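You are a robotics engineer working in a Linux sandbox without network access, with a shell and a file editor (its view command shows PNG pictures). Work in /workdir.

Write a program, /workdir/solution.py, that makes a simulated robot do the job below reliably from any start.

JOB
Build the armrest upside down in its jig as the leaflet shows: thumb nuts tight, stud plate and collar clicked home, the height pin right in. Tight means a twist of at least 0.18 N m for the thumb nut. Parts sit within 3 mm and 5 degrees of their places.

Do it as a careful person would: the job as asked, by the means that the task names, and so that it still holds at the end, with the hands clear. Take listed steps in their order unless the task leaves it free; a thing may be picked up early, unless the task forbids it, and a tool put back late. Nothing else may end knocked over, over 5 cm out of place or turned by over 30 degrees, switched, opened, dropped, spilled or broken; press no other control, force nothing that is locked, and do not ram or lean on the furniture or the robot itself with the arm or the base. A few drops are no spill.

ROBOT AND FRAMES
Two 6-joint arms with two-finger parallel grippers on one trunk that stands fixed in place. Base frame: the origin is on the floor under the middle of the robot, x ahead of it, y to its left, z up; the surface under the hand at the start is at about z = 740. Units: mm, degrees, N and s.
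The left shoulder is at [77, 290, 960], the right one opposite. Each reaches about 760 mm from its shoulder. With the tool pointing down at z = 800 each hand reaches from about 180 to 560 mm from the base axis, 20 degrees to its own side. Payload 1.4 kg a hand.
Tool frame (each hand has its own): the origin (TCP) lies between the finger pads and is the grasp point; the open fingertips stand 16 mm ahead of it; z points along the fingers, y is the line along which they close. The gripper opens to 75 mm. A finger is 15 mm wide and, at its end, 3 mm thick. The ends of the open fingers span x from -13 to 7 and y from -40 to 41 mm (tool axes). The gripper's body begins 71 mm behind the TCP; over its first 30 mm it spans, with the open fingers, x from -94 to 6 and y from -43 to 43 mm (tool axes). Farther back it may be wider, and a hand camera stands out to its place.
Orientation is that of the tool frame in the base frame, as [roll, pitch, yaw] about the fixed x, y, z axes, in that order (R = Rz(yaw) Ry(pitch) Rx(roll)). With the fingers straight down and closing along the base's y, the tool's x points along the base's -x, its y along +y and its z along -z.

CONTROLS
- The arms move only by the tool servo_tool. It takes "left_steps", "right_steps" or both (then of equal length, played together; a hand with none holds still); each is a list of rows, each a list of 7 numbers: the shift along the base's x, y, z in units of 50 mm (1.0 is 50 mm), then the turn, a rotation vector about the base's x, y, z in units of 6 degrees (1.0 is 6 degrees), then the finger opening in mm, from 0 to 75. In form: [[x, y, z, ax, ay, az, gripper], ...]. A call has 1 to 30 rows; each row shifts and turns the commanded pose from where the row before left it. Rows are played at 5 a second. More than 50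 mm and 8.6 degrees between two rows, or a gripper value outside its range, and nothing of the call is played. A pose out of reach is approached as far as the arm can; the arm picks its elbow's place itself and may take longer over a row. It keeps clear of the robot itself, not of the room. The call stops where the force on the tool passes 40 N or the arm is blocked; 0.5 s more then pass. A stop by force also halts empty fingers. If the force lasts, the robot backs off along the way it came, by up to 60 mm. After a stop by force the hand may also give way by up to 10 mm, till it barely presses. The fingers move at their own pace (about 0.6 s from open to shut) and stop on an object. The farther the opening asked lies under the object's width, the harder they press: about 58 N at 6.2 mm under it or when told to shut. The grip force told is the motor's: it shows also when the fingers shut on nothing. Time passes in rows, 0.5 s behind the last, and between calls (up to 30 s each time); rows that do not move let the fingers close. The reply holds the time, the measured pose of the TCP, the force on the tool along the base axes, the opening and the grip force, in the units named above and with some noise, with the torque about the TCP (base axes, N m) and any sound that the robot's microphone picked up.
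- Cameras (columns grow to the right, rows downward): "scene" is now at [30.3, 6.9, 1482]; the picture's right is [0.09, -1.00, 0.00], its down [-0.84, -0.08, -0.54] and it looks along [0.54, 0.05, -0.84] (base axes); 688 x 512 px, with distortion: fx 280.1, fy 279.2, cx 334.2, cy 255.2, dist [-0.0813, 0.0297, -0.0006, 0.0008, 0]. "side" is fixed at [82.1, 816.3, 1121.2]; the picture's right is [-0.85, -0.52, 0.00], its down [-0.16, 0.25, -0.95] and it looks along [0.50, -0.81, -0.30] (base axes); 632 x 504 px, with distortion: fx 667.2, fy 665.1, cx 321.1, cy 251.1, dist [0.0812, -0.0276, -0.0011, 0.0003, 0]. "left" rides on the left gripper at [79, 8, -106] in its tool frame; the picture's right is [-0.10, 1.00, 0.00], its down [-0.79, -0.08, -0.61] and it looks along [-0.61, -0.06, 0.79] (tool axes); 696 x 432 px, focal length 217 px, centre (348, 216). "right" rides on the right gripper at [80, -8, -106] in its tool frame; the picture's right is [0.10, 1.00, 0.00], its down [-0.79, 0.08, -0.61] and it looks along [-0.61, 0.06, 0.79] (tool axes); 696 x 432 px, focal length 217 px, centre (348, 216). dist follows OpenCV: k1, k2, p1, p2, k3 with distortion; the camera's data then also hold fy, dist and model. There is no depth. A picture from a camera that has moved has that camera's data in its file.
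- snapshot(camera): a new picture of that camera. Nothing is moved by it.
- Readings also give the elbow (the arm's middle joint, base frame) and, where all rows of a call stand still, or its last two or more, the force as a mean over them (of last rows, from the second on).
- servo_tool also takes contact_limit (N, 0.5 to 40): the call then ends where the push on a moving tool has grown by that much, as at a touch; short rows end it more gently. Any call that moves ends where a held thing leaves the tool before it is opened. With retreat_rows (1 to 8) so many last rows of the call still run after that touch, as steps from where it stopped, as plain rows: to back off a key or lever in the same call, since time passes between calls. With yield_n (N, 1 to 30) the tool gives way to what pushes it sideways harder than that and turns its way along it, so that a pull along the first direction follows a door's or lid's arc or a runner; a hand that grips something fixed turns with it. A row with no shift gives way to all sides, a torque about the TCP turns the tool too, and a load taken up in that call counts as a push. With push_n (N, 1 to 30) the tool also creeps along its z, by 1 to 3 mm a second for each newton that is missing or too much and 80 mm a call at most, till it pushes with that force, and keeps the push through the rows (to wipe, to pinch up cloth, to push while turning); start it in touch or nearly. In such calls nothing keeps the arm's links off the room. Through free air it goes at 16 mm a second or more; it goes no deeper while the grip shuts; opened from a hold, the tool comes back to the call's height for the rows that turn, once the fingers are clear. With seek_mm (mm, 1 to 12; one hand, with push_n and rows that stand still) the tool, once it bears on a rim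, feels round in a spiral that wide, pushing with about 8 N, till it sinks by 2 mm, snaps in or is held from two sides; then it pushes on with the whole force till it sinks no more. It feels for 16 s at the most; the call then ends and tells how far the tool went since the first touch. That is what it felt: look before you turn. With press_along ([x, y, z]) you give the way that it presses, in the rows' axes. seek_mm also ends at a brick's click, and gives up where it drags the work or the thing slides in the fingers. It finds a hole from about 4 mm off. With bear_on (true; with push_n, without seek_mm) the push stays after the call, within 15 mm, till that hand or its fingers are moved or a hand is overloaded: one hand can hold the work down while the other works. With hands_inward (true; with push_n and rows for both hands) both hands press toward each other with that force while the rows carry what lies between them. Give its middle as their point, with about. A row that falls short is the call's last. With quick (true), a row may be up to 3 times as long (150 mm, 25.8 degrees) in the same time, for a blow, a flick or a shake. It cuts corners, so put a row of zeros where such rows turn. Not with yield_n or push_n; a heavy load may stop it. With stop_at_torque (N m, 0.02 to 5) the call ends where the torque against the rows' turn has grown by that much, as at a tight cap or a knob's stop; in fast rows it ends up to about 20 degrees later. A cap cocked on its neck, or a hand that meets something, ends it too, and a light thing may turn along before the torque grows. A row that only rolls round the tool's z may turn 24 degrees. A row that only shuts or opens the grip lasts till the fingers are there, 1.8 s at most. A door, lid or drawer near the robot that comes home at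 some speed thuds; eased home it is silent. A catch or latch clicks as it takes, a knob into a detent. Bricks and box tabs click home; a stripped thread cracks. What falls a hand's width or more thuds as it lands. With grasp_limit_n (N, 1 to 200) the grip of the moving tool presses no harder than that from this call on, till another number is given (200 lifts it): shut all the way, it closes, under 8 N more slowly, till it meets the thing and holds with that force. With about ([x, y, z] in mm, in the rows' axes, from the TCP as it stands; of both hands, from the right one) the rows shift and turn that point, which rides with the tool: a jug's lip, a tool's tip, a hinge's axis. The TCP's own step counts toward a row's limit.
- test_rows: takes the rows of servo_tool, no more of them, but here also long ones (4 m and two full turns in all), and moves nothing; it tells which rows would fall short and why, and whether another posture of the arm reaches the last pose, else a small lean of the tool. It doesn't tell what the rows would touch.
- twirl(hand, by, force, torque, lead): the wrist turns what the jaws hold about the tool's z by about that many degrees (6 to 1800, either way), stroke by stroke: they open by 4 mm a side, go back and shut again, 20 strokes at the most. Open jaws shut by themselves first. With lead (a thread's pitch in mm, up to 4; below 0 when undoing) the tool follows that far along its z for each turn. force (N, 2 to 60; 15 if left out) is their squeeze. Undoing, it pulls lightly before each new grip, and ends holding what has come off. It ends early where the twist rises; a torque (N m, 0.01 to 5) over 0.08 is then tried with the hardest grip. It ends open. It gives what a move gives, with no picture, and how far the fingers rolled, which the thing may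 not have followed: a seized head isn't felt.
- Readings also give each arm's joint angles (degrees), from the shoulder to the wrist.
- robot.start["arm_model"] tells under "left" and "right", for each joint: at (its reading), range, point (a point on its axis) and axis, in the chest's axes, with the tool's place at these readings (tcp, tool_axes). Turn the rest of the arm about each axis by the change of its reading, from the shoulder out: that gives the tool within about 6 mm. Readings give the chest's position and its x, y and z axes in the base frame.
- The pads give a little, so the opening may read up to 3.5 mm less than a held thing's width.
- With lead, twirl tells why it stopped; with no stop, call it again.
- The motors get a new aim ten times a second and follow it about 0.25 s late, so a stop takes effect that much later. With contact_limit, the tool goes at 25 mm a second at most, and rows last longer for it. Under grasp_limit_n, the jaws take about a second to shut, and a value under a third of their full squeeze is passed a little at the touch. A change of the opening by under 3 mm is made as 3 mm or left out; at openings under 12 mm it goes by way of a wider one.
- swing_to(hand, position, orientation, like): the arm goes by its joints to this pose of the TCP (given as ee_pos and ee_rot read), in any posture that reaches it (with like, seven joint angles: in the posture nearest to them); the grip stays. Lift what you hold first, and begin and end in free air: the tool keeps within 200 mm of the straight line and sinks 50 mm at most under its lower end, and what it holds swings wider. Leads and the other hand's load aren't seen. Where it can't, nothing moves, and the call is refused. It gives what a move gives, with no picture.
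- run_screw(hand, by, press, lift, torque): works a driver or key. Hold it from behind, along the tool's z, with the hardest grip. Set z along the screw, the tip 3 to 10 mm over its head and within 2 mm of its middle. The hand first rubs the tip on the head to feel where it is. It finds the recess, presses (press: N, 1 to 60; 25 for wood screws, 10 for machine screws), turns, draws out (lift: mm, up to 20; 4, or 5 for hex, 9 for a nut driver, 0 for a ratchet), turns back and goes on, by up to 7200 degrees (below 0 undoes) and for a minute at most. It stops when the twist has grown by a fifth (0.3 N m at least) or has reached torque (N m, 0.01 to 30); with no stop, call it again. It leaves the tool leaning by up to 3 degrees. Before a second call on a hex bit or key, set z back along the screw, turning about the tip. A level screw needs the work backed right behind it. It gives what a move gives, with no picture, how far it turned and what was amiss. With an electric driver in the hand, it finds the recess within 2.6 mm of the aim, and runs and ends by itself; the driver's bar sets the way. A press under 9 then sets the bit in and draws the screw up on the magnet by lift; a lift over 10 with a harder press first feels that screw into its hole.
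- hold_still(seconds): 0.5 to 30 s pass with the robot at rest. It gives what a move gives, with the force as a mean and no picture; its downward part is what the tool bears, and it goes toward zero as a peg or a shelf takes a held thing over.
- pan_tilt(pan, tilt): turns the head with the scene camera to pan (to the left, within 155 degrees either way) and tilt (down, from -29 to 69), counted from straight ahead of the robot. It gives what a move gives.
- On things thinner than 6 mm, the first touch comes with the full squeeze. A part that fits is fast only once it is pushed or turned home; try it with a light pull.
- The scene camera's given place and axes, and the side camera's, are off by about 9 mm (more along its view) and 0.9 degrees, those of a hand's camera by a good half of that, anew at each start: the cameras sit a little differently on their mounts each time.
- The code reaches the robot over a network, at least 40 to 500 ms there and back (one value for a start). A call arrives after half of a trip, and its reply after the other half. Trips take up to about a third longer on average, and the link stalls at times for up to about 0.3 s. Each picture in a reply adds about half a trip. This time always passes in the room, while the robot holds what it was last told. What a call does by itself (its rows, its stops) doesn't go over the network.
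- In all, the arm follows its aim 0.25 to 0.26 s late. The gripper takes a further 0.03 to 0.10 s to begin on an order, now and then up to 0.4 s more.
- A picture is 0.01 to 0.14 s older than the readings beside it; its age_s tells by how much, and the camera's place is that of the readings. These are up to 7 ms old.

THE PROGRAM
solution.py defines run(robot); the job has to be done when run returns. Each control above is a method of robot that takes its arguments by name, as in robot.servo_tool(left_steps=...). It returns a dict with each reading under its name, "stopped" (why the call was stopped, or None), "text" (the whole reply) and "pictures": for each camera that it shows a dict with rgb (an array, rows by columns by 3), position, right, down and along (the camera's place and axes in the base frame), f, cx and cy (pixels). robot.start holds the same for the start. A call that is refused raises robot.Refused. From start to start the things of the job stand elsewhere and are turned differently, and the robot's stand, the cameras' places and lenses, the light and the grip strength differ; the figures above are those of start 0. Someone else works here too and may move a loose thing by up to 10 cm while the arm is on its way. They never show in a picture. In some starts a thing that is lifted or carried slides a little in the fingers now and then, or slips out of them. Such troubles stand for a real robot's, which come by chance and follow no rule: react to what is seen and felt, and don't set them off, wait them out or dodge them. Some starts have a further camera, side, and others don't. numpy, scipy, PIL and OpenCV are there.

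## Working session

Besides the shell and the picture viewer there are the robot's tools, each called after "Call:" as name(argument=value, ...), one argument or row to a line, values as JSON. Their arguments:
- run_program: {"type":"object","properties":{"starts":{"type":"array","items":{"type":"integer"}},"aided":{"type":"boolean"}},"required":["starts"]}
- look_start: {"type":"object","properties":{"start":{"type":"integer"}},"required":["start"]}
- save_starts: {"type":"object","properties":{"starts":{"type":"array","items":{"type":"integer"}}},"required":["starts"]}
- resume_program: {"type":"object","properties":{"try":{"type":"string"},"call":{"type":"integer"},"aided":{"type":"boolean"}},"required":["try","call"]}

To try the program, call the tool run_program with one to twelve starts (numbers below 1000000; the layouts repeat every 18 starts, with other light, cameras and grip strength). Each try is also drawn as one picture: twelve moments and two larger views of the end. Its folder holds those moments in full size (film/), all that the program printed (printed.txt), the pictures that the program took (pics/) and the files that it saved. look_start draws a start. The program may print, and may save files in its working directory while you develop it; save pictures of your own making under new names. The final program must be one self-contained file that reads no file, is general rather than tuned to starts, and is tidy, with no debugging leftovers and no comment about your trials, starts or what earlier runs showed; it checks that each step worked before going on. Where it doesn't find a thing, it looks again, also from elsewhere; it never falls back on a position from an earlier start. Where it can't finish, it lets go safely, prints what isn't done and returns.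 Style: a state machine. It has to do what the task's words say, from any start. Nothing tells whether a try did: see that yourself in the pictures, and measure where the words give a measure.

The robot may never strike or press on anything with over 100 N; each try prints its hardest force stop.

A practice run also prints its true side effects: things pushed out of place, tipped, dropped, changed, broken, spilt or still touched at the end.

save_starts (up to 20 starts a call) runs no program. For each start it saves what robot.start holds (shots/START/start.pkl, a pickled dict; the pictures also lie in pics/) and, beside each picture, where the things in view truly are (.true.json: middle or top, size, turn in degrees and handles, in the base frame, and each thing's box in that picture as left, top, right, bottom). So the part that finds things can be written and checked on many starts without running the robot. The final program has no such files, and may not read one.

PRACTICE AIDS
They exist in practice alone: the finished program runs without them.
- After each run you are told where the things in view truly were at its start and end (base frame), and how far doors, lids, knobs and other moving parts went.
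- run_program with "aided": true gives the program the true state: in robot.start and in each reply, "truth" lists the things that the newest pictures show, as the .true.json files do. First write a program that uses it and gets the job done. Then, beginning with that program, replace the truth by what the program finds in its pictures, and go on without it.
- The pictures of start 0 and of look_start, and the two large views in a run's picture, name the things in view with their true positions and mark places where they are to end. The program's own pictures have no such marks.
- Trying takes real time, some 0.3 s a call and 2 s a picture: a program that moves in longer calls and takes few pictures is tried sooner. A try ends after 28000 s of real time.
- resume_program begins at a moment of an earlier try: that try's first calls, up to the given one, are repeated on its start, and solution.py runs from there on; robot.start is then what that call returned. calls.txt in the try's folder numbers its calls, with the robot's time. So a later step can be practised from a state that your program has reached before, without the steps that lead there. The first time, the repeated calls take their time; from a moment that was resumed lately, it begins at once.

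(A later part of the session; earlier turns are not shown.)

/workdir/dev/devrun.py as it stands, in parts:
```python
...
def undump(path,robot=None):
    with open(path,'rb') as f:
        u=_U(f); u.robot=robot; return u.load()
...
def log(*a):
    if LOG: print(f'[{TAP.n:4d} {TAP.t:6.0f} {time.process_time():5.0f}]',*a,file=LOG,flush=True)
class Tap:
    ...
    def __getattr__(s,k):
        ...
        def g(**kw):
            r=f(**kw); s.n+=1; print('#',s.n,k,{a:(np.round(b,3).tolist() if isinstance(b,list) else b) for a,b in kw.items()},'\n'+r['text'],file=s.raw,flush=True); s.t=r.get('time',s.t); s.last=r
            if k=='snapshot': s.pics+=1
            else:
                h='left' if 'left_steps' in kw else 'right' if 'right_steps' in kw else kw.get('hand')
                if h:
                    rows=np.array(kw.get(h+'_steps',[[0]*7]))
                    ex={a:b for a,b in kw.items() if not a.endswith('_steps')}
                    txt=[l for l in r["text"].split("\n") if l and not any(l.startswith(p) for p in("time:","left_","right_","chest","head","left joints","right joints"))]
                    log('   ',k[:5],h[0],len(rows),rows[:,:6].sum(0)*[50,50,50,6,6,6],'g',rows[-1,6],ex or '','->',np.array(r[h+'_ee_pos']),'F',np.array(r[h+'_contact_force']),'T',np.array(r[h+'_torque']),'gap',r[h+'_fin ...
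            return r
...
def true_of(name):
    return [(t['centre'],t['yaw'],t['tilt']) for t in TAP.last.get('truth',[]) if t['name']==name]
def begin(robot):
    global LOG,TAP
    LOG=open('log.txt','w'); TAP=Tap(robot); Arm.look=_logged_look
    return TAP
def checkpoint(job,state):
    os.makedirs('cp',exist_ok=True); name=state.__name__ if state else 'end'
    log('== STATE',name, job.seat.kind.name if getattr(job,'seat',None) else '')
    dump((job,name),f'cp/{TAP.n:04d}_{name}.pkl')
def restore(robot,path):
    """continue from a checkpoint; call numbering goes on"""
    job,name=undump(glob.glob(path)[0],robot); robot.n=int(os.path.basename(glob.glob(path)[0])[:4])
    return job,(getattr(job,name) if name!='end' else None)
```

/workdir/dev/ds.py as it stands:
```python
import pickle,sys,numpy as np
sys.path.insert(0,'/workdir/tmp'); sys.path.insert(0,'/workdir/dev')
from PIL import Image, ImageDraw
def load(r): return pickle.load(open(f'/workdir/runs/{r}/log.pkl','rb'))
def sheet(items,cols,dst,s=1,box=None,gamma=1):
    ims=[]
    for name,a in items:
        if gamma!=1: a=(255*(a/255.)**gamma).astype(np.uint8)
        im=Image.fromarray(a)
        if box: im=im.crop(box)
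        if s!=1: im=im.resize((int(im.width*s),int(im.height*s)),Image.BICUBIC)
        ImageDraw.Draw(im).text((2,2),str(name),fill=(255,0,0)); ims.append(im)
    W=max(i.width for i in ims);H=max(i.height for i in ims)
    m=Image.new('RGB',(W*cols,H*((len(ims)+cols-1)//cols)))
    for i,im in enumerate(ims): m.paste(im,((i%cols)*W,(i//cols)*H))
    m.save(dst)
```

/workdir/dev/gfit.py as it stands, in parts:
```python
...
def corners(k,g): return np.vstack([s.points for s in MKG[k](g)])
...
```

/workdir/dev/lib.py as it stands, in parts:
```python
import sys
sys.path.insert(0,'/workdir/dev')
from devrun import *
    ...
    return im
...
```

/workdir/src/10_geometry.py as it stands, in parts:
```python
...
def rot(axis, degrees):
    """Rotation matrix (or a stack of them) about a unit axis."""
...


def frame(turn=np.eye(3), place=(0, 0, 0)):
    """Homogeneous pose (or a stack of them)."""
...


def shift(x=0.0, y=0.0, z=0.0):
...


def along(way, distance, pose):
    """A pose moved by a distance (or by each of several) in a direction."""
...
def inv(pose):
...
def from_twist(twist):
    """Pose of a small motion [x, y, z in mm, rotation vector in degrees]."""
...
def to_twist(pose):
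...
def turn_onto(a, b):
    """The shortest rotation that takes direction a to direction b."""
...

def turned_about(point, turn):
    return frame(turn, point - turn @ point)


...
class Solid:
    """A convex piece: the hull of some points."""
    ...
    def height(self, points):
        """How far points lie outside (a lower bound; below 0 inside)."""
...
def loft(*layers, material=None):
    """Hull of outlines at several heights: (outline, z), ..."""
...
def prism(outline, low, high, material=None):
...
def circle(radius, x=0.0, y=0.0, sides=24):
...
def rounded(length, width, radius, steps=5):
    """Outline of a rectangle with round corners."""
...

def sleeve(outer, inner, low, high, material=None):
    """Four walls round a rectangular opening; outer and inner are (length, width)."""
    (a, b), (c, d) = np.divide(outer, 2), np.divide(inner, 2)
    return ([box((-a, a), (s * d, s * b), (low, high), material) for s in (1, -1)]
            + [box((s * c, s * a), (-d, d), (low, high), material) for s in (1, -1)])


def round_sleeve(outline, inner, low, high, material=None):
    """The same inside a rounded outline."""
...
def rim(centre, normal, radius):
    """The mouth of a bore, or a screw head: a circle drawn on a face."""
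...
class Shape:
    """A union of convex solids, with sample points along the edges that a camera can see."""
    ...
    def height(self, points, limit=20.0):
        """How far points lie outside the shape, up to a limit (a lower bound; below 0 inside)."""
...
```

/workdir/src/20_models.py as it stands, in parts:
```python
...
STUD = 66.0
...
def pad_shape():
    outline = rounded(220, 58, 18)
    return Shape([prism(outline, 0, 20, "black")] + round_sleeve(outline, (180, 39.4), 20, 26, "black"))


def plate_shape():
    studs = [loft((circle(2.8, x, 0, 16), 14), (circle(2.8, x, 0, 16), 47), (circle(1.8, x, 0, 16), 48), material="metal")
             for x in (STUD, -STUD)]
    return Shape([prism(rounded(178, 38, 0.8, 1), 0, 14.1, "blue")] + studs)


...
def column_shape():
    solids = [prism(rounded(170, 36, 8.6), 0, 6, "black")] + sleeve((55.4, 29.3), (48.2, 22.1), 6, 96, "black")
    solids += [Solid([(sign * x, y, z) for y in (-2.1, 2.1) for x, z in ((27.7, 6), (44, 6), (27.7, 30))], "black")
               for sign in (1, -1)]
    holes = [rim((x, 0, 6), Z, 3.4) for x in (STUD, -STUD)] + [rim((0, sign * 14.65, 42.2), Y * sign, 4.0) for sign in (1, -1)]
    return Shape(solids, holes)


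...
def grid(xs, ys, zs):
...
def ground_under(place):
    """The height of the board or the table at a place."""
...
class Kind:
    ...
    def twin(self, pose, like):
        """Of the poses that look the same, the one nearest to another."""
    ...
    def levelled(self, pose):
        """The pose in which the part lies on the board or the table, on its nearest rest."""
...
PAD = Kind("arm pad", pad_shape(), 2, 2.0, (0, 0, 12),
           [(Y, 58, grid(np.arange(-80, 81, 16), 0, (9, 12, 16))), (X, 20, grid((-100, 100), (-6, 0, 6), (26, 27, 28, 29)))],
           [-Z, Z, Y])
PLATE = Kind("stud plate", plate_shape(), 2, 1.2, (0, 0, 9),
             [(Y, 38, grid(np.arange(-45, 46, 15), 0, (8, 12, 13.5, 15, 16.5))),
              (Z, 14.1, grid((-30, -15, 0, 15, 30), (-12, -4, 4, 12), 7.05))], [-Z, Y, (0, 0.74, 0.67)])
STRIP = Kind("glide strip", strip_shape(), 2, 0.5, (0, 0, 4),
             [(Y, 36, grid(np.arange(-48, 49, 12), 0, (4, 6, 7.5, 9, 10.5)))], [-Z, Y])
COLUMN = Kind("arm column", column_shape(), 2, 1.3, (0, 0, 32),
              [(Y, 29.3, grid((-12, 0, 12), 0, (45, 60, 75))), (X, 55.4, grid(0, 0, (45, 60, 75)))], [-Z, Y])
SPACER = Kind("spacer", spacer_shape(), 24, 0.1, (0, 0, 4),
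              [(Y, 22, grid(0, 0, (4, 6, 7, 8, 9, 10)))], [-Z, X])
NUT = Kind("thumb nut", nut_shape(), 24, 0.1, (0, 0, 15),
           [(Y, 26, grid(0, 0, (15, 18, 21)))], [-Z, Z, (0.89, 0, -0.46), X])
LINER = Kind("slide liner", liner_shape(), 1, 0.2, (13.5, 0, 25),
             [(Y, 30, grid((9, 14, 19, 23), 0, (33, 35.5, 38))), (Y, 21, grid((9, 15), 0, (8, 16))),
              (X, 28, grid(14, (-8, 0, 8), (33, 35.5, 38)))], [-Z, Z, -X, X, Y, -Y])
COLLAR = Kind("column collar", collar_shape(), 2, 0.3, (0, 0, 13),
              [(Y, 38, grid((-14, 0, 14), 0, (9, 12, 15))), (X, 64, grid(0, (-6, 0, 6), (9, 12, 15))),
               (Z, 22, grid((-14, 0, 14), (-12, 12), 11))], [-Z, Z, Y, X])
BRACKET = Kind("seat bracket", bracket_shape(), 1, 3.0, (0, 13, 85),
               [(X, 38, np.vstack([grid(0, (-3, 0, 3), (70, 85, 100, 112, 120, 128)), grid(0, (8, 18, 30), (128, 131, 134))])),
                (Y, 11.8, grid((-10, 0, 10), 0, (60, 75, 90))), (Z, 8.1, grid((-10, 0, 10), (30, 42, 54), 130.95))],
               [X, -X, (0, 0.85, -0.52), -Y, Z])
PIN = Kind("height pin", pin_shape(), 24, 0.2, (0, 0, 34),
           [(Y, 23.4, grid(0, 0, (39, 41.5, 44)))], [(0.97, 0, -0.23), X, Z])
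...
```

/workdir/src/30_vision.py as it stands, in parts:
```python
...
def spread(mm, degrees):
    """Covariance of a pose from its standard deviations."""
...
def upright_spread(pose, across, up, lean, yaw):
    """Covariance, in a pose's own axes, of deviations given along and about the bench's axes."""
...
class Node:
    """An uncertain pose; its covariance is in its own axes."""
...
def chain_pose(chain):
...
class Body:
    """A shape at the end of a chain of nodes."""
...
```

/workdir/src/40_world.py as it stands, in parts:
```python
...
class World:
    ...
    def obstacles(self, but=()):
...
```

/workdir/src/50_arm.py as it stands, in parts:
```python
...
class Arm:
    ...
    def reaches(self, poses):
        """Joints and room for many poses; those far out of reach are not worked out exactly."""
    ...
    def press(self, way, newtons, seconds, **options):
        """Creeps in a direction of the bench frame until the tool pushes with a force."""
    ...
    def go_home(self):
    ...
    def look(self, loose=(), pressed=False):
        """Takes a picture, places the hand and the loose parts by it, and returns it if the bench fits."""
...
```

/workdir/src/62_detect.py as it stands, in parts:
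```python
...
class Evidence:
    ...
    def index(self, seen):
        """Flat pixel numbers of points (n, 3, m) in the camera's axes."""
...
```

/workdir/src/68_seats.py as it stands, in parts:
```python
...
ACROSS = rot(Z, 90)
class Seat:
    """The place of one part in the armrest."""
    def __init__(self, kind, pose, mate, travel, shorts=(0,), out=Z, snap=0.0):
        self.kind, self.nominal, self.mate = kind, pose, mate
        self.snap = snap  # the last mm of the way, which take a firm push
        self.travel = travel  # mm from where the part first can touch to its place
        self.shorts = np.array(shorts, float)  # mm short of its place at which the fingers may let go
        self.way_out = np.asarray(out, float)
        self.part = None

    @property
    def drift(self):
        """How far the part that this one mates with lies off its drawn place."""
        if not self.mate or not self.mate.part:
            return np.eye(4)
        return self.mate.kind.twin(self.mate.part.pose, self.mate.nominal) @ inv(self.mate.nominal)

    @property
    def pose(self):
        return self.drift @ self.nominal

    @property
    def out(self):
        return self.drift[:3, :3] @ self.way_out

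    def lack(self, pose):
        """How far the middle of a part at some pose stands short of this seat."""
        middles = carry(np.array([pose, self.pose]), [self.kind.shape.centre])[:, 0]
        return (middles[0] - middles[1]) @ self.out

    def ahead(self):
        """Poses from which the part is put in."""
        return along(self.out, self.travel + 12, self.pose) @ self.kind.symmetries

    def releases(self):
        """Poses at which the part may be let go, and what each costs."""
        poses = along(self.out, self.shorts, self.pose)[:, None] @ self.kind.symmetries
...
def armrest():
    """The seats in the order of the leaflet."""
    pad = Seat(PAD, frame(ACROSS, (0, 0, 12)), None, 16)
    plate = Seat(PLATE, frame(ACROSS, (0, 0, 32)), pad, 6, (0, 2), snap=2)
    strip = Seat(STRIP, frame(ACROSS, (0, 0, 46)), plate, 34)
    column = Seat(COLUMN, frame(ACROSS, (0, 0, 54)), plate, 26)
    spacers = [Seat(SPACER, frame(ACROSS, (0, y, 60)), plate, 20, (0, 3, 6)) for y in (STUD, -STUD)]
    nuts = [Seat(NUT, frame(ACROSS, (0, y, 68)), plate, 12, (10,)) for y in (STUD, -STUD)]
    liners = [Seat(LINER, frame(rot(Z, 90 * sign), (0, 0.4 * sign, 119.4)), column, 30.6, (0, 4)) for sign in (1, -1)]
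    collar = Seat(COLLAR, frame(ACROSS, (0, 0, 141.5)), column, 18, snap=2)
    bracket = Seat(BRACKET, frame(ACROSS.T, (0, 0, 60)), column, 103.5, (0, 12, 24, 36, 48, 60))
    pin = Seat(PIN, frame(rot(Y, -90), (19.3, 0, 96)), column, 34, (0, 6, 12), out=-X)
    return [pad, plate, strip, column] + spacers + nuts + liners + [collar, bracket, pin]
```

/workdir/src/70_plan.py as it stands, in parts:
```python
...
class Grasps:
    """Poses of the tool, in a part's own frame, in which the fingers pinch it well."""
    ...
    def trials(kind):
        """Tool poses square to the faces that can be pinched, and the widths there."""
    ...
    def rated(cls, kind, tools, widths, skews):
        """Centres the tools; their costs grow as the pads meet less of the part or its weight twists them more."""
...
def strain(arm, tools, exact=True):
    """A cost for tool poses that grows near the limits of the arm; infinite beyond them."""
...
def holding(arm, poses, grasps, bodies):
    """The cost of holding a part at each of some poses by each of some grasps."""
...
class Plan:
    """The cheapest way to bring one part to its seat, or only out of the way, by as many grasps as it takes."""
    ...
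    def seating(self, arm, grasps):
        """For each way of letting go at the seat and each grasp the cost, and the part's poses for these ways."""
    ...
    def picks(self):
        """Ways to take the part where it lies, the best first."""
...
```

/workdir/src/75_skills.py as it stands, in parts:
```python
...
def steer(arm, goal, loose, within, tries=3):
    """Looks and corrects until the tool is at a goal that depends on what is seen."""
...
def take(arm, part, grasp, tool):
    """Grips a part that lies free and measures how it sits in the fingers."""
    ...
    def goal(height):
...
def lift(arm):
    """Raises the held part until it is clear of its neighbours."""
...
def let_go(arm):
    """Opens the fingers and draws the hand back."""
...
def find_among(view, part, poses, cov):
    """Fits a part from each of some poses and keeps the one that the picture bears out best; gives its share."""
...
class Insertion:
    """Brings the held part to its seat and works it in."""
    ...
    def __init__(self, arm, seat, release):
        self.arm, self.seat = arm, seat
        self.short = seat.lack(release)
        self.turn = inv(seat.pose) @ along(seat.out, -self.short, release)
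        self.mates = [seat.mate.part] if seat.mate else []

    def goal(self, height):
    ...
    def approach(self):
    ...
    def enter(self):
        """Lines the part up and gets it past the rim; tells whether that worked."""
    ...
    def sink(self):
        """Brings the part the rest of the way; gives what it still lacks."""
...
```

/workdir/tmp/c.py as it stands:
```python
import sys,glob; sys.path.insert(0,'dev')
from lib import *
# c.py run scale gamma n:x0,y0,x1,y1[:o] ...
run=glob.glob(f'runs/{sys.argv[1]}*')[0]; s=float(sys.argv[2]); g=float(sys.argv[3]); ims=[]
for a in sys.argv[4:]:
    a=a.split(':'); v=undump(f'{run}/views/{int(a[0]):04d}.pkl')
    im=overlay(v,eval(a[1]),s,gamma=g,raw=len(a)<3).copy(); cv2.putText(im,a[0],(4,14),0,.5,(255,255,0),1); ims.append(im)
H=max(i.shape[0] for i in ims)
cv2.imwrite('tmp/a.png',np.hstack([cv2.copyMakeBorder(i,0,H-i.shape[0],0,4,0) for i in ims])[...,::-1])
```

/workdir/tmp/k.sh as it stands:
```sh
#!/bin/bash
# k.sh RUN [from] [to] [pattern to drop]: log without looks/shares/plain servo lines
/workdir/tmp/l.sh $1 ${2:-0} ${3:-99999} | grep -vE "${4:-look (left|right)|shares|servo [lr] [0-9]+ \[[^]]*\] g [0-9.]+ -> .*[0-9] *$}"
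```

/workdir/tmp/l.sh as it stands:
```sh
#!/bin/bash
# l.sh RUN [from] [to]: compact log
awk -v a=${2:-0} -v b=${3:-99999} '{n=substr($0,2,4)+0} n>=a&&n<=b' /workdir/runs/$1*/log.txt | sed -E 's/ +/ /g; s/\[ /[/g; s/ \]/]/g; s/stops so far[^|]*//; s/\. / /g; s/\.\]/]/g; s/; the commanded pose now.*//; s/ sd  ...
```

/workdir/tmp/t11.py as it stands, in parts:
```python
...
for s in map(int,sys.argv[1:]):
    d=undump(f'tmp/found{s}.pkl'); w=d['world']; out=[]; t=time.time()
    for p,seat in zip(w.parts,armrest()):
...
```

View /workdir/tmp/a.png

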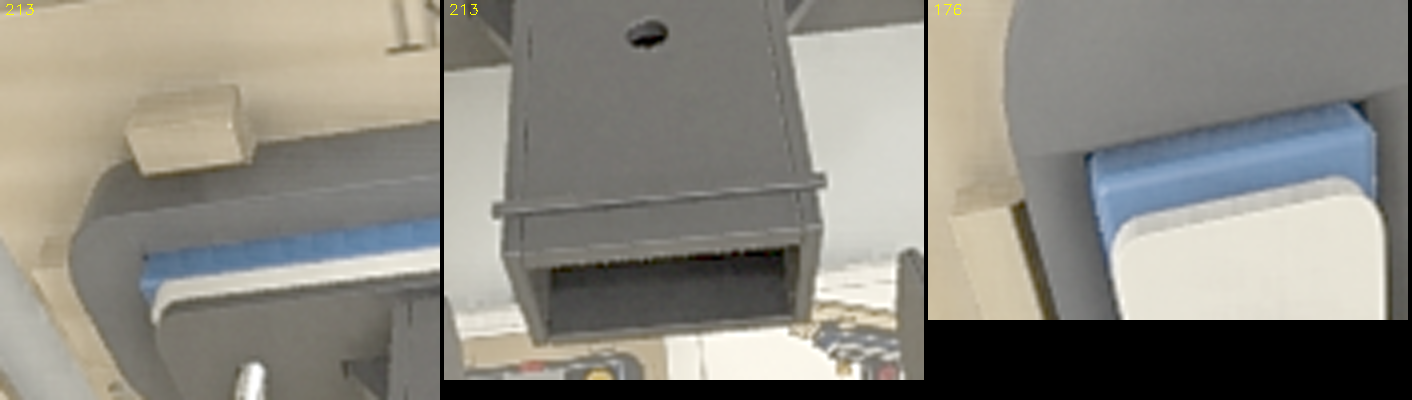

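```bash
cd /workdir && python3 - <<'EOF'
p='src/10_geometry.py'; s=open(p).read()
s=s.replace('''def sleeve(outer,''','''def soft_block(length, width, height, radius, material=None):
    """A block with all its edges rounded."""
    arc = np.radians(np.linspace(0, 90, 5))
    layers = [(rounded(length - 2 * inset, width - 2 * inset, radius + 0.4 - inset, 4), z)
              for inset, rise in radius * (1 - np.c_[np.sin(arc), np.cos(arc)]) for z in (rise, height - rise)]
    return loft(*layers, material=material)


def sleeve(outer,''')
s=s.replace('''def turned_about(''','''def flattened(pose):
    """Only the level shift and the turn about the vertical."""
    return frame(turn_onto(pose[:3, 2], Z) @ pose[:3, :3], pose[:3, 3] * [1, 1, 0])


def turned_about(''')
open(p,'w').write(s)
p='src/20_models.py'; s=open(p).read()
s=s.replace('''    outline = rounded(220, 58, 18)
    return Shape([prism(outline, 0, 20, "black")] + round_sleeve(outline, (180, 39.4), 20, 26, "black"))''','''    outline = rounded(220.8, 58.4, 17.8)
    return Shape([prism(outline, 0, 20.5, "black")] + round_sleeve(outline, (180.5, 40), 20.5, 24.9, "black"))''')
s=s.replace('''    studs = [loft((circle(2.8, x, 0, 16), 14), (circle(2.8, x, 0, 16), 47), (circle(1.8, x, 0, 16), 48), material="metal")
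             for x in (STUD, -STUD)]
    return Shape([prism(rounded(178, 38, 0.8, 1), 0, 14.1, "blue")] + studs)''','''    studs = [loft((circle(3, x, 0, 16), 15.5), (circle(3, x, 0, 16), 46.5), (circle(2, x, 0, 16), 48), material="metal")
             for x in (STUD, -STUD)]
    return Shape([soft_block(178.6, 38, 15.8, 1.9, "blue")] + studs)''')
s=s.replace('''    solids = [prism(rounded(170, 36, 8.6), 0, 6, "black")] + sleeve((55.4, 29.3), (48.2, 22.1), 6, 96, "black")
    solids += [Solid([(sign * x, y, z) for y in (-2.1, 2.1) for x, z in ((27.7, 6), (44, 6), (27.7, 30))], "black")''','''    solids = [prism(rounded(170.2, 36, 8), 0, 5.8, "black")] + sleeve((55.7, 29.3), (48.4, 22.3), 5.8, 96, "black")
    solids += sleeve((57.6, 31.6), (55.7, 29.3), 86.5, 87.7, "black")
    solids += [Solid([(sign * x, y, z) for y in (-2.1, 2.1) for x, z in ((27.8, 5.8), (44, 5.8), (27.8, 30))], "black")''')
s=s.replace('[rim((x, 0, 6), Z, 3.4) for x in (STUD, -STUD)] + [rim((0, sign * 14.65, 42.2), Y * sign, 4.0)','[rim((x, 0, 5.8), Z, 3.4) for x in (STUD, -STUD)] + [rim((0, sign * 14.65, 42), Y * sign, 4.3)')
s=s.replace('(Z, 14.1, grid((-30, -15, 0, 15, 30), (-12, -4, 4, 12), 7.05))','(Z, 16, grid((-30, -15, 0, 15, 30), (-12, -4, 4, 12), 8))')
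s=s.replace('(8, 12, 13.5, 15, 16.5)','(8, 11, 13, 14.5, 16)')
s=s.replace('grid((-100, 100), (-6, 0, 6), (26, 27, 28, 29))','grid((-100, 100), (-6, 0, 6), (25, 26, 27, 28))')
open(p,'w').write(s)
p='src/68_seats.py'; s=open(p).read()
s=s.replace("        return self.mate.kind.twin(self.mate.part.pose, self.mate.nominal) @ inv(self.mate.nominal)","        return flattened(self.mate.kind.twin(self.mate.part.pose, self.mate.nominal) @ inv(self.mate.nominal))")
s=s.replace('''    def lack(self, pose):''','''    @property
    def root(self):
        """The pad's seat: all other parts move with the pad."""
        return self.mate.root if self.mate else self

    @property
    def guides(self):
        """The seated parts whose places fix this one."""
        return [seat.part for seat in dict.fromkeys([self.mate, self.root]) if seat and seat is not self]

    def fill(self, part):
        """Takes a part as seated, level and at its drawn height."""
        nominal = self.kind.twin(self.nominal, part.pose)
        pose = flattened(part.pose @ inv(nominal)) @ nominal
        chain = [self.root.part.node] if self.mate else []
        chain.append(Node(inv(chain_pose(chain)) @ pose, upright_spread(pose, 0.5, 0.02, 0.02, 0.4)))
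        self.part, part.body, part.seated = part, Body(self.kind.shape, chain), True

    def lack(self, pose):''')
i=s.index('    pad = Seat(PAD')
s=s[:i]+'''    pad = Seat(PAD, frame(ACROSS, (0, 0, 12)), None, 16)
    plate = Seat(PLATE, frame(ACROSS, (0, 0, 32)), pad, 6, (0, 2), snap=2.5)
    strip = Seat(STRIP, frame(ACROSS, (0, 0, 48)), plate, 32)
    column = Seat(COLUMN, frame(ACROSS, (0, 0, 56)), plate, 24)
    spacers = [Seat(SPACER, frame(ACROSS, (0, y, 62)), plate, 18, (0, 3, 6)) for y in (STUD, -STUD)]
    nuts = [Seat(NUT, frame(ACROSS, (0, y, 70)), plate, 10, (8,)) for y in (STUD, -STUD)]
    liners = [Seat(LINER, frame(rot(Z, 90 * sign), (0, 0.4 * sign, 121.4)), column, 30.6, (0, 4)) for sign in (1, -1)]
    collar = Seat(COLLAR, frame(ACROSS, (0, 0, 143.3)), column, 18, snap=2.5)
    bracket = Seat(BRACKET, frame(ACROSS.T, (0, 0, 62)), column, 103.5, (0, 12, 24, 36, 48, 60))
    pin = Seat(PIN, frame(rot(Y, -90), (19.3, 0, 98)), column, 34, (0, 6, 12), out=-X)
    return [pad, plate, strip, column] + spacers + nuts + liners + [collar, bracket, pin]
'''
open(p,'w').write(s)
p='src/75_skills.py'; s=open(p).read()
s=s.replace("        self.mates = [seat.mate.part] if seat.mate else []\n","").replace("self.mates","self.seat.guides")
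open(p,'w').write(s)
p='dev/devrun.py'; s=open(p).read()
s=s.replace("ex={a:b for a,b in kw.items() if not a.endswith('_steps')}","ex={a:b for a,b in kw.items() if not a.endswith('_steps') and a!='press_along'}")
open(p,'w').write(s)
EOF
cat > solution.py <<'EOF'
import sys; sys.path.insert(0,'/workdir/dev')
from devrun import *
def run(robot):
    robot=begin(robot)
    job,state=restore(robot,'/workdir/runs/017_start14/cp/0213_choose.pkl')
    w=job.world; job.seats=armrest()
    for seat,p in zip(job.seats[:4],w.parts): seat.fill(p)
    for seat in job.seats[4:7]:
        job.seat=seat
        _,c,arm,grasp,tool=pk=min([k for p in w.parts if p.kind is seat.kind and not p.seated for k in Plan(w,job.arms,p,seat).picks()],key=lambda k:k.cost)
        plan=pk.plan; part=plan.part
        arm.other.go_home()
        take(arm,part,grasp,tool); lift(arm)
        g=copy.copy(grasp); g.poses=inv(arm.hold.pose)[None]
        costs,poses=plan.seating(arm,g); log('seating',costs.min(), 'planned', plan.seating(arm,grasp)[0].min())
        if not np.isfinite(costs.min()): costs,poses=plan.seating(arm,grasp)
        ins=Insertion(arm,seat,poses[costs.argmin()]); log('short',ins.short)
        ins.approach()
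        if seat.kind is NUT:
            steer(arm, ins.goal(seat.travel + 2.5), seat.guides, 0.8, 5)
            job.ins=ins; checkpoint(job,job.choose); return
        for k in range(3):
            if ins.enter(): break
            arm.press(-seat.out,1,1)
        log('sink',ins.sink())
        let_go(arm)
        v=arm.look(seat.guides)
        sh=find_among(v,part,[part.pose]+list(along(seat.out,np.arange(0,8,2.),seat.kind.twin(seat.pose,part.pose))),lambda p:spread(1,1))
        log('SEATED',seat.kind.name,sh,to_twist(inv(seat.pose)@seat.kind.twin(part.pose,seat.pose)),true_of(seat.kind.name))
        seat.fill(part)
        checkpoint(job,job.choose)
EOF
timeout 60 python3 -c "import solution"; grep -c . runs/017*/calls.txt; tail -2 runs/017*/calls.txt | cut -c1-200
```

```text
213
212 333.5 s servo_tool
213 333.8 s snapshot
```

Call:
resume_program(
  try="017_start14",
  call=213,
  aided=true,
)

```text
start 14: the program crashed; ended at 438 s after 73 calls; force stops 0; side effects: none; picture: runs/018_start14/film.png
truly, at the start (base frame, mm): arm pad middle [349.0, -16.0, 753.0], turned -88.0 degrees; glide strip middle [608.0, 275.0, 760.0], turned -91.0 degrees; arm column middle [511.0, 267.0, 796.0], turned 98.0 degrees; spacer middle [627.0, -344.0, 752.0], turned -172.0 degrees; slide liner middle [523.0, -201.0, 768.0], turned -41.0 degrees; spacer middle [474.0, -228.0, 752.0], turned 82.0 degrees; slide liner middle [595.0, -216.0, 768.0], turned -91.0 degrees; seat bracket middle [561.0, -368.0, 753.0], turned -1.0 degrees; height pin middle [593.0, -275.0, 770.0], turned -90.0 degrees; stud plate middle [429.0, 279.0, 772.0], turned -89.0 degrees; thumb nut middle [425.0, -241.0, 760.0], turned -142.0 degrees; thumb nut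 middle [413.0, -375.0, 760.0], turned -90.0 degrees; column collar middle [471.0, -309.0, 759.0], turned -93.0 degrees
truly, at the end (base frame, mm): arm pad middle [408.0, 9.0, 753.0], turned -92.0 degrees; glide strip middle [516.0, -3.0, 789.0], turned -92.0 degrees; arm column middle [437.0, 3.0, 784.0], turned 79.0 degrees; spacer middle [509.0, -66.0, 811.0], turned -65.0 degrees; slide liner middle [523.0, -201.0, 768.0], turned -41.0 degrees; spacer middle [491.0, 93.0, 762.0], turned -6.0 degrees; slide liner middle [595.0, -216.0, 768.0], turned -91.0 degrees; seat bracket middle [561.0, -368.0, 753.0], turned -1.0 degrees; height pin middle [593.0, -275.0, 770.0], turned -90.0 degrees; stud plate middle [516.0, -4.0, 776.0], turned -91.0 degrees; thumb nut middle [425.0, -241.0, 760.0], turned -142.0 degrees; thumb nut middle [413.0, -375.0, 760.0], turned -90.0 degrees; column collar middle [471.0, -309.0, 759.0], turned -93.0 degrees; leaflet middle [798.0, 52.0, 873.0], turned -87.0 degrees; height lever middle [413.0, 595.0, 771.0], turned 180.0 degrees; lever paddle middle [473.0, 574.0, 768.0], turned 90.0 degrees
Traceback (most recent call last):
  File "solution.py", line 28, in run
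    sh=find_among(v,part,[part.pose]+list(along(seat.out,np.arange(0,8,2.),seat.kind.twin(seat.pose,part.pose))),lambda p:spread(1,1))
  File "/workdir/src/75_skills.py", line 132, in find_among
    fit = Fit([view], [part.node]).settle()
  File "/workdir/src/30_vision.py", line 253, in settle
    matches = self.matches(reach)
  File "/workdir/src/30_vision.py", line 214, in matches
    found = [Match(view, body, reach, spacing) for view in self.views for body in view.bodies
                                                                                  ^^^^^^^^^^^
AttributeError: 'NoneType' object has no attribute 'bodies'
```

```bash
cd /workdir && tmp/k.sh 018 0 9999 'shares|servo [lr] [0-9]+ \[[^]]*\] g [0-9.]+ -> .*[0-9] *$' | cut -c1-170 | head -50; sed -n '50,62p' runs/017*/calls.txt; sed -n '50,62p' runs/018*/calls.txt | tr '\n' ';'
```

```text
[213 333 9] take spacer left open 40.0 way [-0.26 0.34 0.91] 40.0 grasp [-8.43 0 17.07 0 130 0] skew 0
[216 346 9] look left q0.66 miss [-1.65 -0.22 -1.17 -0.11 -0.15 0.39]
[216 346 9] steer [-3.35 2.81 -1.37 -0.5 -0.14 -0.15]
[219 348 10] look left q0.65 miss [-1.2 0.79 -0.03 -0.01 -0.04 0.01]
[219 348 10] steer [-4.05 -0.05 0.88 -0.13 -0.47 0.08]
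[222 351 10] look left q0.64 miss [-0.4 0.33 0.15 0.07 -0.03 0.06]
[222 351 10] steer [1.86 0.04 0.92 0.44 0.27 0.06]
[225 354 10] look left q0.65 miss [-1.55 0.81 0.08 0.09 -0.03 0.02]
[225 354 10] steer [-1.01 0.8 0.41 0.17 -0.07 0.09]
[227 356 10] at [0.78 -0.45 1.15 -0.11 -0 0.02]
[229 357 10] look left q0.67 miss [-0.84 -0.68 0.16 0.1 -0.02 0.08]
[229 357 10] hold [-0.21 -0.49 1.73 0.06 0.05 -0.07] bias [-1.26 0.25 -1.62 1.93 7.13 -0.05]
[231 360 10] look left q0.68 miss [-3.36 0.27 -0.99 0.05 -0.21 0.02]
[231 360 11] seating 1.9665861830388156 planned 1.7925769116240062
[231 360 11] short 3.000000000000026
[234 371 13] LOOK left FAILED
[234 371 13] SLIP 1.1702966074270964
[234 371 13] steer [-2.69 1.17 -3.76 -0.33 0.17 0.16]
[237 374 14] LOOK left FAILED
[237 374 14] steer [-1.68 0.39 0.63 -0.19 -0.17 0.02]
[240 377 14] LOOK left FAILED
[240 377 14] steer [-1.6 -0.26 0.53 0.06 -0.16 -0.19]
[243 380 15] LOOK left FAILED
[243 380 15] steer [-1.17 -0.66 0 0.31 0.01 -0.08]
[245 382 15] LOOK left FAILED
[245 382 15] steer [-0.89 -0.5 -0.22 0.14 -0.08 -0.05]
[248 385 16] LOOK left FAILED
[248 385 16] steer [-0.27 -0.25 -0.2 0.13 -0.04 -0.06]
[250 388 16] LOOK left FAILED
[250 388 16] lack [0.17 -0.77 9.32 -0.21 -0.12 -0] [([627.0, -344.0, 752.0], -172.0, 0), ([510.0, 66.0, 815.0], 105.0, 1)]
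[252 390 17] LOOK left FAILED
[252 390 17] lack [0.11 -0.45 2.72 0.08 -0.15 0] [([627.0, -344.0, 752.0], -172.0, 0), ([510.0, 65.0, 809.0], 104.0, 0)]
[252 390 17] sink -0.28352397117018535
[255 395 18] look left q0.42 miss [-2.34 0.44 -0.2 0.08 -0.15 0.15]
[255 395 18] SEATED spacer 0.23091972858941956 [0.07 -0.22 6.4 0.09 -0.01 -0] [([627.0, -344.0, 752.0], -172.0, 0), ([491.0, 93.0, 762.0], -6.0, 90)]
[255 395 18] == STATE choose spacer
[256 400 19] take spacer right open 40.0 way [-0.17 0.05 0.98] 40.0 grasp [3.76 0 19.34 177.27 0 -31.26] skew 0
[259 407 19] look right q0.49 miss [3.19 -1.24 0.59 -0.65 0.03 0.43]
[259 407 19] steer [1.21 -0.45 -2.09 -0.31 -0.22 0.21]
[261 409 19] look right q0.46 miss [1.44 0.38 0.84 -0.04 0.06 0.02]
[261 409 19] steer [1.22 0.47 0.64 -0.25 0.25 0.17]
[263 410 19] look right q0.45 miss [0.87 0.23 -0.02 -0.04 0.03 0.09]
[263 410 19] steer [1.3 -0.22 -0.77 0.03 0.37 0.12]
[265 412 19] look right q0.46 miss [1.08 -0.06 0.58 0.02 -0.02 0.1]
[265 412 19] steer [1 -0.42 1.67 0.06 -0.07 -0.12]
[267 414 19] at [-1.39 -0.07 -0.52 0.03 -0.38 -0.11]
[269 416 19] look right q0.45 miss [0.52 1.17 -0.04 -0.16 0.06 0.06]
[269 416 19] hold [0.12 1.14 1.27 -0.34 -0.41 0.12] bias [0 0 0 0 0 0]
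[271 418 20] look right q0.47 miss [1.42 0.22 0.57 -0.13 0.08 -0.02]
[271 418 20] seating 2.8641426372147296 planned 4.002506973787021
50 88.7 s snapshot
51 95.2 s servo_tool
52 95.6 s snapshot
53 99.1 s servo_tool
54 99.4 s snapshot
55 129.5 s servo_tool
56 134.3 s servo_tool
57 136.7 s servo_tool
58 140.4 s servo_tool
59 140.7 s snapshot
60 142.2 s servo_tool
61 142.5 s snapshot
62 143.7 s servo_tool
50 88.7 s snapshot;51 95.2 s servo_tool;52 95.6 s snapshot;53 99.1 s servo_tool;54 99.4 s snapshot;55 129.5 s servo_tool;56 134.3 s servo_tool;57 136.7 s servo_tool;58 140.4 s servo_tool;59 140.7 s snapshot;60 142.2 s servo_tool;61 142.5 s snapshot;62 143.7 s servo_tool;
```

View /workdir/runs/018_start14/film.png

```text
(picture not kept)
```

```bash
cd /workdir && python3 - <<'EOF'
p='solution.py'; s=open(p).read()
s=s.replace("    w=job.world; job.seats=armrest()\n","    w=job.world; job.seats=armrest()\n    if job.arms[0].look() is None: print('replay diverged'); return\n")
open(p,'w').write(s)
EOF
```

```text
(no output)
```

Call:
resume_program(
  try="017_start14",
  call=212,
  aided=true,
)

```text
start 14: the program crashed; ended at 429 s after 57 calls; force stops 2, the hardest at 48 N; side effects: ar spacer1 is still touched; picture: runs/019_start14/film.png
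truly, at the start (base frame, mm): arm pad middle [349.0, -16.0, 753.0], turned -88.0 degrees; glide strip middle [608.0, 275.0, 760.0], turned -91.0 degrees; arm column middle [511.0, 267.0, 796.0], turned 98.0 degrees; spacer middle [627.0, -344.0, 752.0], turned -172.0 degrees; slide liner middle [523.0, -201.0, 768.0], turned -41.0 degrees; spacer middle [474.0, -228.0, 752.0], turned 82.0 degrees; slide liner middle [595.0, -216.0, 768.0], turned -91.0 degrees; seat bracket middle [561.0, -368.0, 753.0], turned -1.0 degrees; height pin middle [593.0, -275.0, 770.0], turned -90.0 degrees; stud plate middle [429.0, 279.0, 772.0], turned -89.0 degrees; thumb nut middle [425.0, -241.0, 760.0], turned -142.0 degrees; thumb nut middle [413.0, -375.0, 760.0], turned -90.0 degrees; column collar middle [471.0, -309.0, 759.0], turned -93.0 degrees
truly, at the end (base frame, mm): arm pad middle [408.0, 5.0, 753.0], turned -85.0 degrees; glide strip middle [508.0, -9.0, 772.0], turned -89.0 degrees; arm column middle [406.0, 28.0, 781.0], turned 94.0 degrees; spacer middle [605.0, -208.0, 879.0], turned -83.0 degrees; slide liner middle [523.0, -201.0, 768.0], turned -41.0 degrees; spacer middle [512.0, 99.0, 756.0], turned 126.0 degrees; slide liner middle [595.0, -216.0, 768.0], turned -91.0 degrees; seat bracket middle [561.0, -368.0, 753.0], turned -1.0 degrees; height pin middle [593.0, -275.0, 770.0], turned -90.0 degrees; stud plate middle [509.0, -9.0, 776.0], turned -89.0 degrees; thumb nut middle [425.0, -241.0, 760.0], turned -142.0 degrees; thumb nut middle [413.0, -375.0, 760.0], turned -90.0 degrees; column collar middle [471.0, -309.0, 759.0], turned -93.0 degrees; leaflet middle [798.0, 52.0, 873.0], turned -87.0 degrees; lever paddle middle [473.0, 574.0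, 768.0], turned 90.0 degrees; height lever middle [413.0, 595.0, 771.0], turned 180.0 degrees
Traceback (most recent call last):
  File "solution.py", line 19, in run
    ins.approach()
    ~~~~~~~~~~~~^^
  File "/workdir/src/75_skills.py", line 163, in approach
    self.arm.travel(self.arm.aim(ahead())[1])
    ~~~~~~~~~~~~~~~^^^^^^^^^^^^^^^^^^^^^^^^^^
  File "/workdir/src/50_arm.py", line 276, in travel
    self.swing(self.route(goal))
    ~~~~~~~~~~^^^^^^^^^^^^^^^^^^
  File "/workdir/src/50_arm.py", line 266, in swing
    raise Trouble(f"the {self.side} arm was stopped on its way: {stopped}")
devrun.Trouble: the right arm was stopped on its way: stopped in row 16 (right hand): the force on the tool passed its limit at 40 N (the readings are from after the stop); the commanded pose is now the measured one
```

```bash
cd /workdir && ls runs/019*/ runs/019*/film; cat > tmp/f.py <<'EOF'
import sys,glob,cv2,numpy as np
# f.py run i,j,k [x0,y0,x1,y1] [scale]
fs=sorted(glob.glob(f'runs/{sys.argv[1]}*/film/*.png')); b=eval(sys.argv[3]) if len(sys.argv)>3 else (150,100,550,330); s=float(sys.argv[4]) if len(sys.argv)>4 else 1.2
ims=[cv2.resize(cv2.imread(fs[int(i)])[b[1]:b[3],b[0]:b[2]],None,fx=s,fy=s,interpolation=cv2.INTER_CUBIC) for i in sys.argv[2].split(',')]
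cv2.imwrite('tmp/a.png',np.hstack(ims))
EOF
python3 tmp/f.py 019 0,1,2 220,170,460,340 2; tmp/l.sh 017 56 76 | cut -c1-150 | grep servo
```

```text
runs/019_start14/:
calls.txt
cp
film
film.png
log.txt
pics
printed.txt
raw.txt
solution.py
views

runs/019_start14/film:
00_129s.png
01_145s.png
02_162s.png
03_181s.png
04_204s.png
05_228s.png
06_241s.png
07_269s.png
08_305s.png
09_342s.png
10_383s.png
11_429s.png
[57 137 2] servo r 1 [0 0 0 0 0 0] g 75.0 -> [247.1 -312.6 988.9] F [1 0.1 0.7] T [0.01 -0.01 0.01] gap 75.0 0.1 
[58 140 2] servo r 14 [93.62 299.71 -175.56 14.83 -14.66 94.6] g 75.0 -> [340.4 -14.6 813.3] F [-1.5 -1.7 1] T [0 -0.03 0] gap 75.0 0.1 
[60 142 2] servo r 2 [-3.18 10.59 -23.38 0.57 -0.08 0.66] g 75.0 -> [339.3 -4.6 791.3] F [1.7 1.3 -0.2] T [-0.04 -0.01 -0.04] gap 75.0 0.1 
[62 144 2] servo r 1 [-1.5 3.34 -14.43 -0.07 0.19 -0.46] g 75.0 -> [336.5 0.3 776.4] F [0.4 0.3 0.2] T [0.01 0.04 0.01] gap 75.0 0.1 
[63 145 2] servo r 1 [2.98 -4.22 -0.38 -0.14 0.29 -0.37] g 75.0 -> [339.6 -3.8 775.5] F [-1.9 -0.8 0.1] T [0.02 0.01 0.01] gap 75.0 0.1 
[65 146 2] servo r 1 [-2.05 2.47 -3.45 -0.23 -0.03 0.4] g 75.0 -> [337 -2.2 772.5] F [-0.3 0 1.4] T [0.03 0.01 -0.03] gap 75.0 0.1 
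[66 147 2] servo r 1 [2.34 -1.2 -0.57 0.11 -0.05 -0.2] g 75.0 -> [339.1 -3 771.6] F [-2.1 -0.6 -0.1] T [0.02 0 -0.03] gap 75.0 0.1 
[67 149 2] servo r 1 [0 0 0 0 0 0] g 0.0 -> [338.9 -2.9 771.6] F [-0.9 0 3.4] T [-0.03 -0.1 -0.02] gap 55.0 59.0 
[69 151 2] servo r 4 [-0.16 0.24 20.5 0.02 -0.01 0.05] g 0.0 -> [338 -3.1 788.3] F [0.7 1.3 -3.3] T [0.05 -0.03 0.05] gap 55.0 58.8 
[71 154 3] servo r 10 [165.73 10.52 24.96 -0.41 -1.03 -2.65] g 0.0 -> [506.9 8.1 817.6] F [-0.1 0.1 -1.1] T [0.03 -0.01 -0.05] gap 55.0 58.7 
[72 156 3] servo r 1 [-1.49 -3.03 -5.07 -0.35 0.57 0.1] g 0.0 -> [503.8 4.6 812.6] F [-2.9 -1.1 -1.5] T [-0.02 0.01 -0.01] gap 55.0 58.5 
[74 157 3] servo r 1 [2.71 3.56 -7.32 0.22 -0.44 0.34] g 0.0 -> [505.8 7.6 805.3] F [-2.3 -1.2 -1.1] T [-0.04 0.01 0.01] gap 55.0 58.9 
[75 158 3] servo r 1 [0.88 -0.34 -0.34 0.06 -0.08 0.13] g 0.0 -> [505.7 7.6 805.3] F [-1.6 0 -1.1] T [-0.05 0 0] gap 55.0 59.0 
```

View /workdir/tmp/a.png

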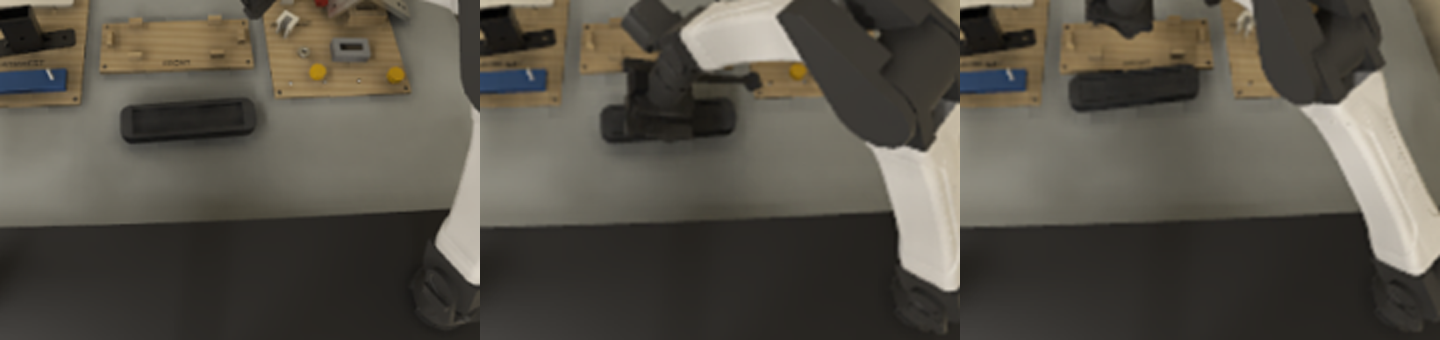

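```bash
cd /workdir
cat > tmp/t12.py <<'EOF'
import sys,time; sys.path.insert(0,'dev')
from lib import *
for s,k in ((3,0),(8,0),(6,2),(15,2)):
    d=undump(f'tmp/found{s}.pkl'); w=d['world']; p=w.parts[k]; p.put(p.kind.levelled(p.pose) if k==0 else p.pose,spread(1,1))
    if k==2: w.parts[0].body=w.parts[1].body=None
    print(s,p.kind.name,to_twist(p.pose))
    for arm in d['arms']:
        tools,widths=Grasps.trials(p.kind); dice=np.random.default_rng(0)
        some=np.flatnonzero((p.pose@tools)[:,2,2]<-.2); some=some[dice.integers(len(some),size=300000)]
        tw=dice.uniform(-1,1,(len(some),6))*[4,0,4,35,5,35]
        T=tools[some]@from_twist(tw)@shift(z=5-TIP); W=widths[some]; sk=np.hypot(tw[:,3],tw[:,5]); P=p.pose@T
        tips=P[:,2,:3]@FINGER_ROOM.corners[:4].T+P[:,2,3:]-np.abs(P[:,2,1:2])*(W[:,None]/2+4)
        ok=(tips.min(1)>ground_under(p.middle))&np.isfinite(strain(arm,P,False)[0])
        i=np.flatnonzero(ok)
        if not len(i): print('  ',arm.side,'none reach'); continue
        for wd in np.unique(W[i]):
            j=i[W[i]==wd]; j=j[np.argsort(sk[j])[:5000]]
            g=Grasps.rated(p.kind,T[j],W[j],sk[j])
            h=holding(arm,p.pose[None],g,w.obstacles([p]))[0] if len(g.costs) else np.array([])
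            print('  ',arm.side,wd,'reach',len(j),'min skew %.0f'%sk[j].min(),'rated',len(g.costs),'hold',np.isfinite(h).sum())
            for b in np.argsort(h+g.costs)[:2]:
                Q=p.pose@g.poses[b]; print('      c %.1f h %.1f sk %.0f w %.0f'%(g.costs[b],h[b],g.skews[b],g.widths[b]),'y',Q[:3,1],'z',Q[:3,2],'at',g.poses[b][:3,3],'room %.1f'%arm.reaches(Q[None])[1][0])
EOF
timeout 550 python3 tmp/t12.py
```

```text
3 arm pad [170.53 -41.43   0.    -0.    -0.    91.98]
   left 20 reach 5000 min skew 0 rated 4 hold 0
      c 11.7 h inf sk 18 w 24 y [-0.27  0.94 -0.2 ] z [ 0.93  0.21 -0.31] at [99.92 13.79 30.31] room 49.9
      c 11.4 h inf sk 20 w 24 y [-0.19  0.93 -0.3 ] z [ 0.94  0.1  -0.32] at [101.61   6.74  29.15] room 50.2
   left 58 reach 622 min skew 15 rated 27 hold 0
      c 6.4 h inf sk 16 w 64 y [0.95 0.25 0.16] z [ 0.3  -0.8  -0.52] at [90.29  2.49 22.03] room -14.2
      c 6.7 h inf sk 17 w 64 y [0.95 0.32 0.05] z [ 0.31 -0.85 -0.42] at [92.02  3.02 22.7 ] room -7.5
   right 20 reach 5000 min skew 0 rated 5 hold 0
      c 10.1 h inf sk 13 w 22 y [0.   0.98 0.22] z [ 0.96  0.06 -0.29] at [-101.81    4.31   30.07] room 45.6
      c 11.8 h inf sk 20 w 22 y [0.04 0.94 0.33] z [ 0.93  0.08 -0.36] at [-102.6     9.16   29.34] room 51.2
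   right 58 reach 332 min skew 19 rated 6 hold 0
      c 8.8 h inf sk 19 w 66 y [-0.95  0.21 -0.21] z [ 0.27  0.89 -0.36] at [-90.41   3.42  22.84] room 8.3
      c 10.8 h inf sk 20 w 66 y [-0.95  0.21 -0.24] z [ 0.29  0.89 -0.36] at [-87.95   3.62  22.91] room 12.4
8 arm pad [ 144.68  -21.25    0.     -0.      0.   -105.07]
   left 20 reach 3369 min skew 1 rated 3 hold 0
      c 11.0 h inf sk 8 w 22 y [ 0.22  0.97 -0.13] z [ 0.93 -0.25 -0.29] at [-101.     -8.28   31.04] room 44.3
      c 10.6 h inf sk 12 w 22 y [ 0.15  0.97 -0.18] z [ 0.94 -0.19 -0.29] at [-100.83  -13.48   30.51] room 45.3
   right 20 reach 5000 min skew 0 rated 4 hold 0
      c 10.6 h inf sk 13 w 22 y [0.35 0.91 0.2 ] z [ 0.92 -0.29 -0.26] at [101.   -14.66  30.05] room 49.0
      c 9.6 h inf sk 22 w 24 y [0.32 0.87 0.36] z [ 0.94 -0.24 -0.26] at [102.27 -10.93  27.12] room 47.3
   right 58 reach 695 min skew 7 rated 123 hold 0
      c 2.7 h inf sk 7 w 62 y [-0.93  0.36  0.04] z [ 0.33  0.89 -0.3 ] at [73.2  -0.34 15.8 ] room -1.3
      c 3.2 h inf sk 7 w 62 y [-0.93  0.36 -0.05] z [ 0.36  0.87 -0.35] at [92.25 -0.77 14.7 ] room 10.2
6 glide strip [100.34 275.15  15.89   1.25  -0.92 -90.85]
   left 36 reach 5000 min skew 16 rated 158 hold 0
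      c 7.9 h inf sk 16 w 38 y [-0.96 -0.1  -0.28] z [ 0.29 -0.19 -0.94] at [46.27 -3.44 16.36] room 1.1
      c 6.4 h inf sk 17 w 40 y [0.96 0.22 0.18] z [ 0.27 -0.89 -0.35] at [37.24 -3.62 12.94] room 4.2
   right none reach
15 glide strip [100.62 275.13  15.89  -0.68  -0.77  89.06]
   left 36 reach 5000 min skew 16 rated 110 hold 0
      c 5.7 h inf sk 17 w 40 y [0.95 0.2  0.23] z [ 0.3  -0.65 -0.7 ] at [-26.32   3.6   14.3 ] room 22.3
      c 6.2 h inf sk 18 w 40 y [0.95 0.21 0.22] z [ 0.3  -0.64 -0.7 ] at [-26.94   3.39  13.5 ] room 22.2
   right none reach
```

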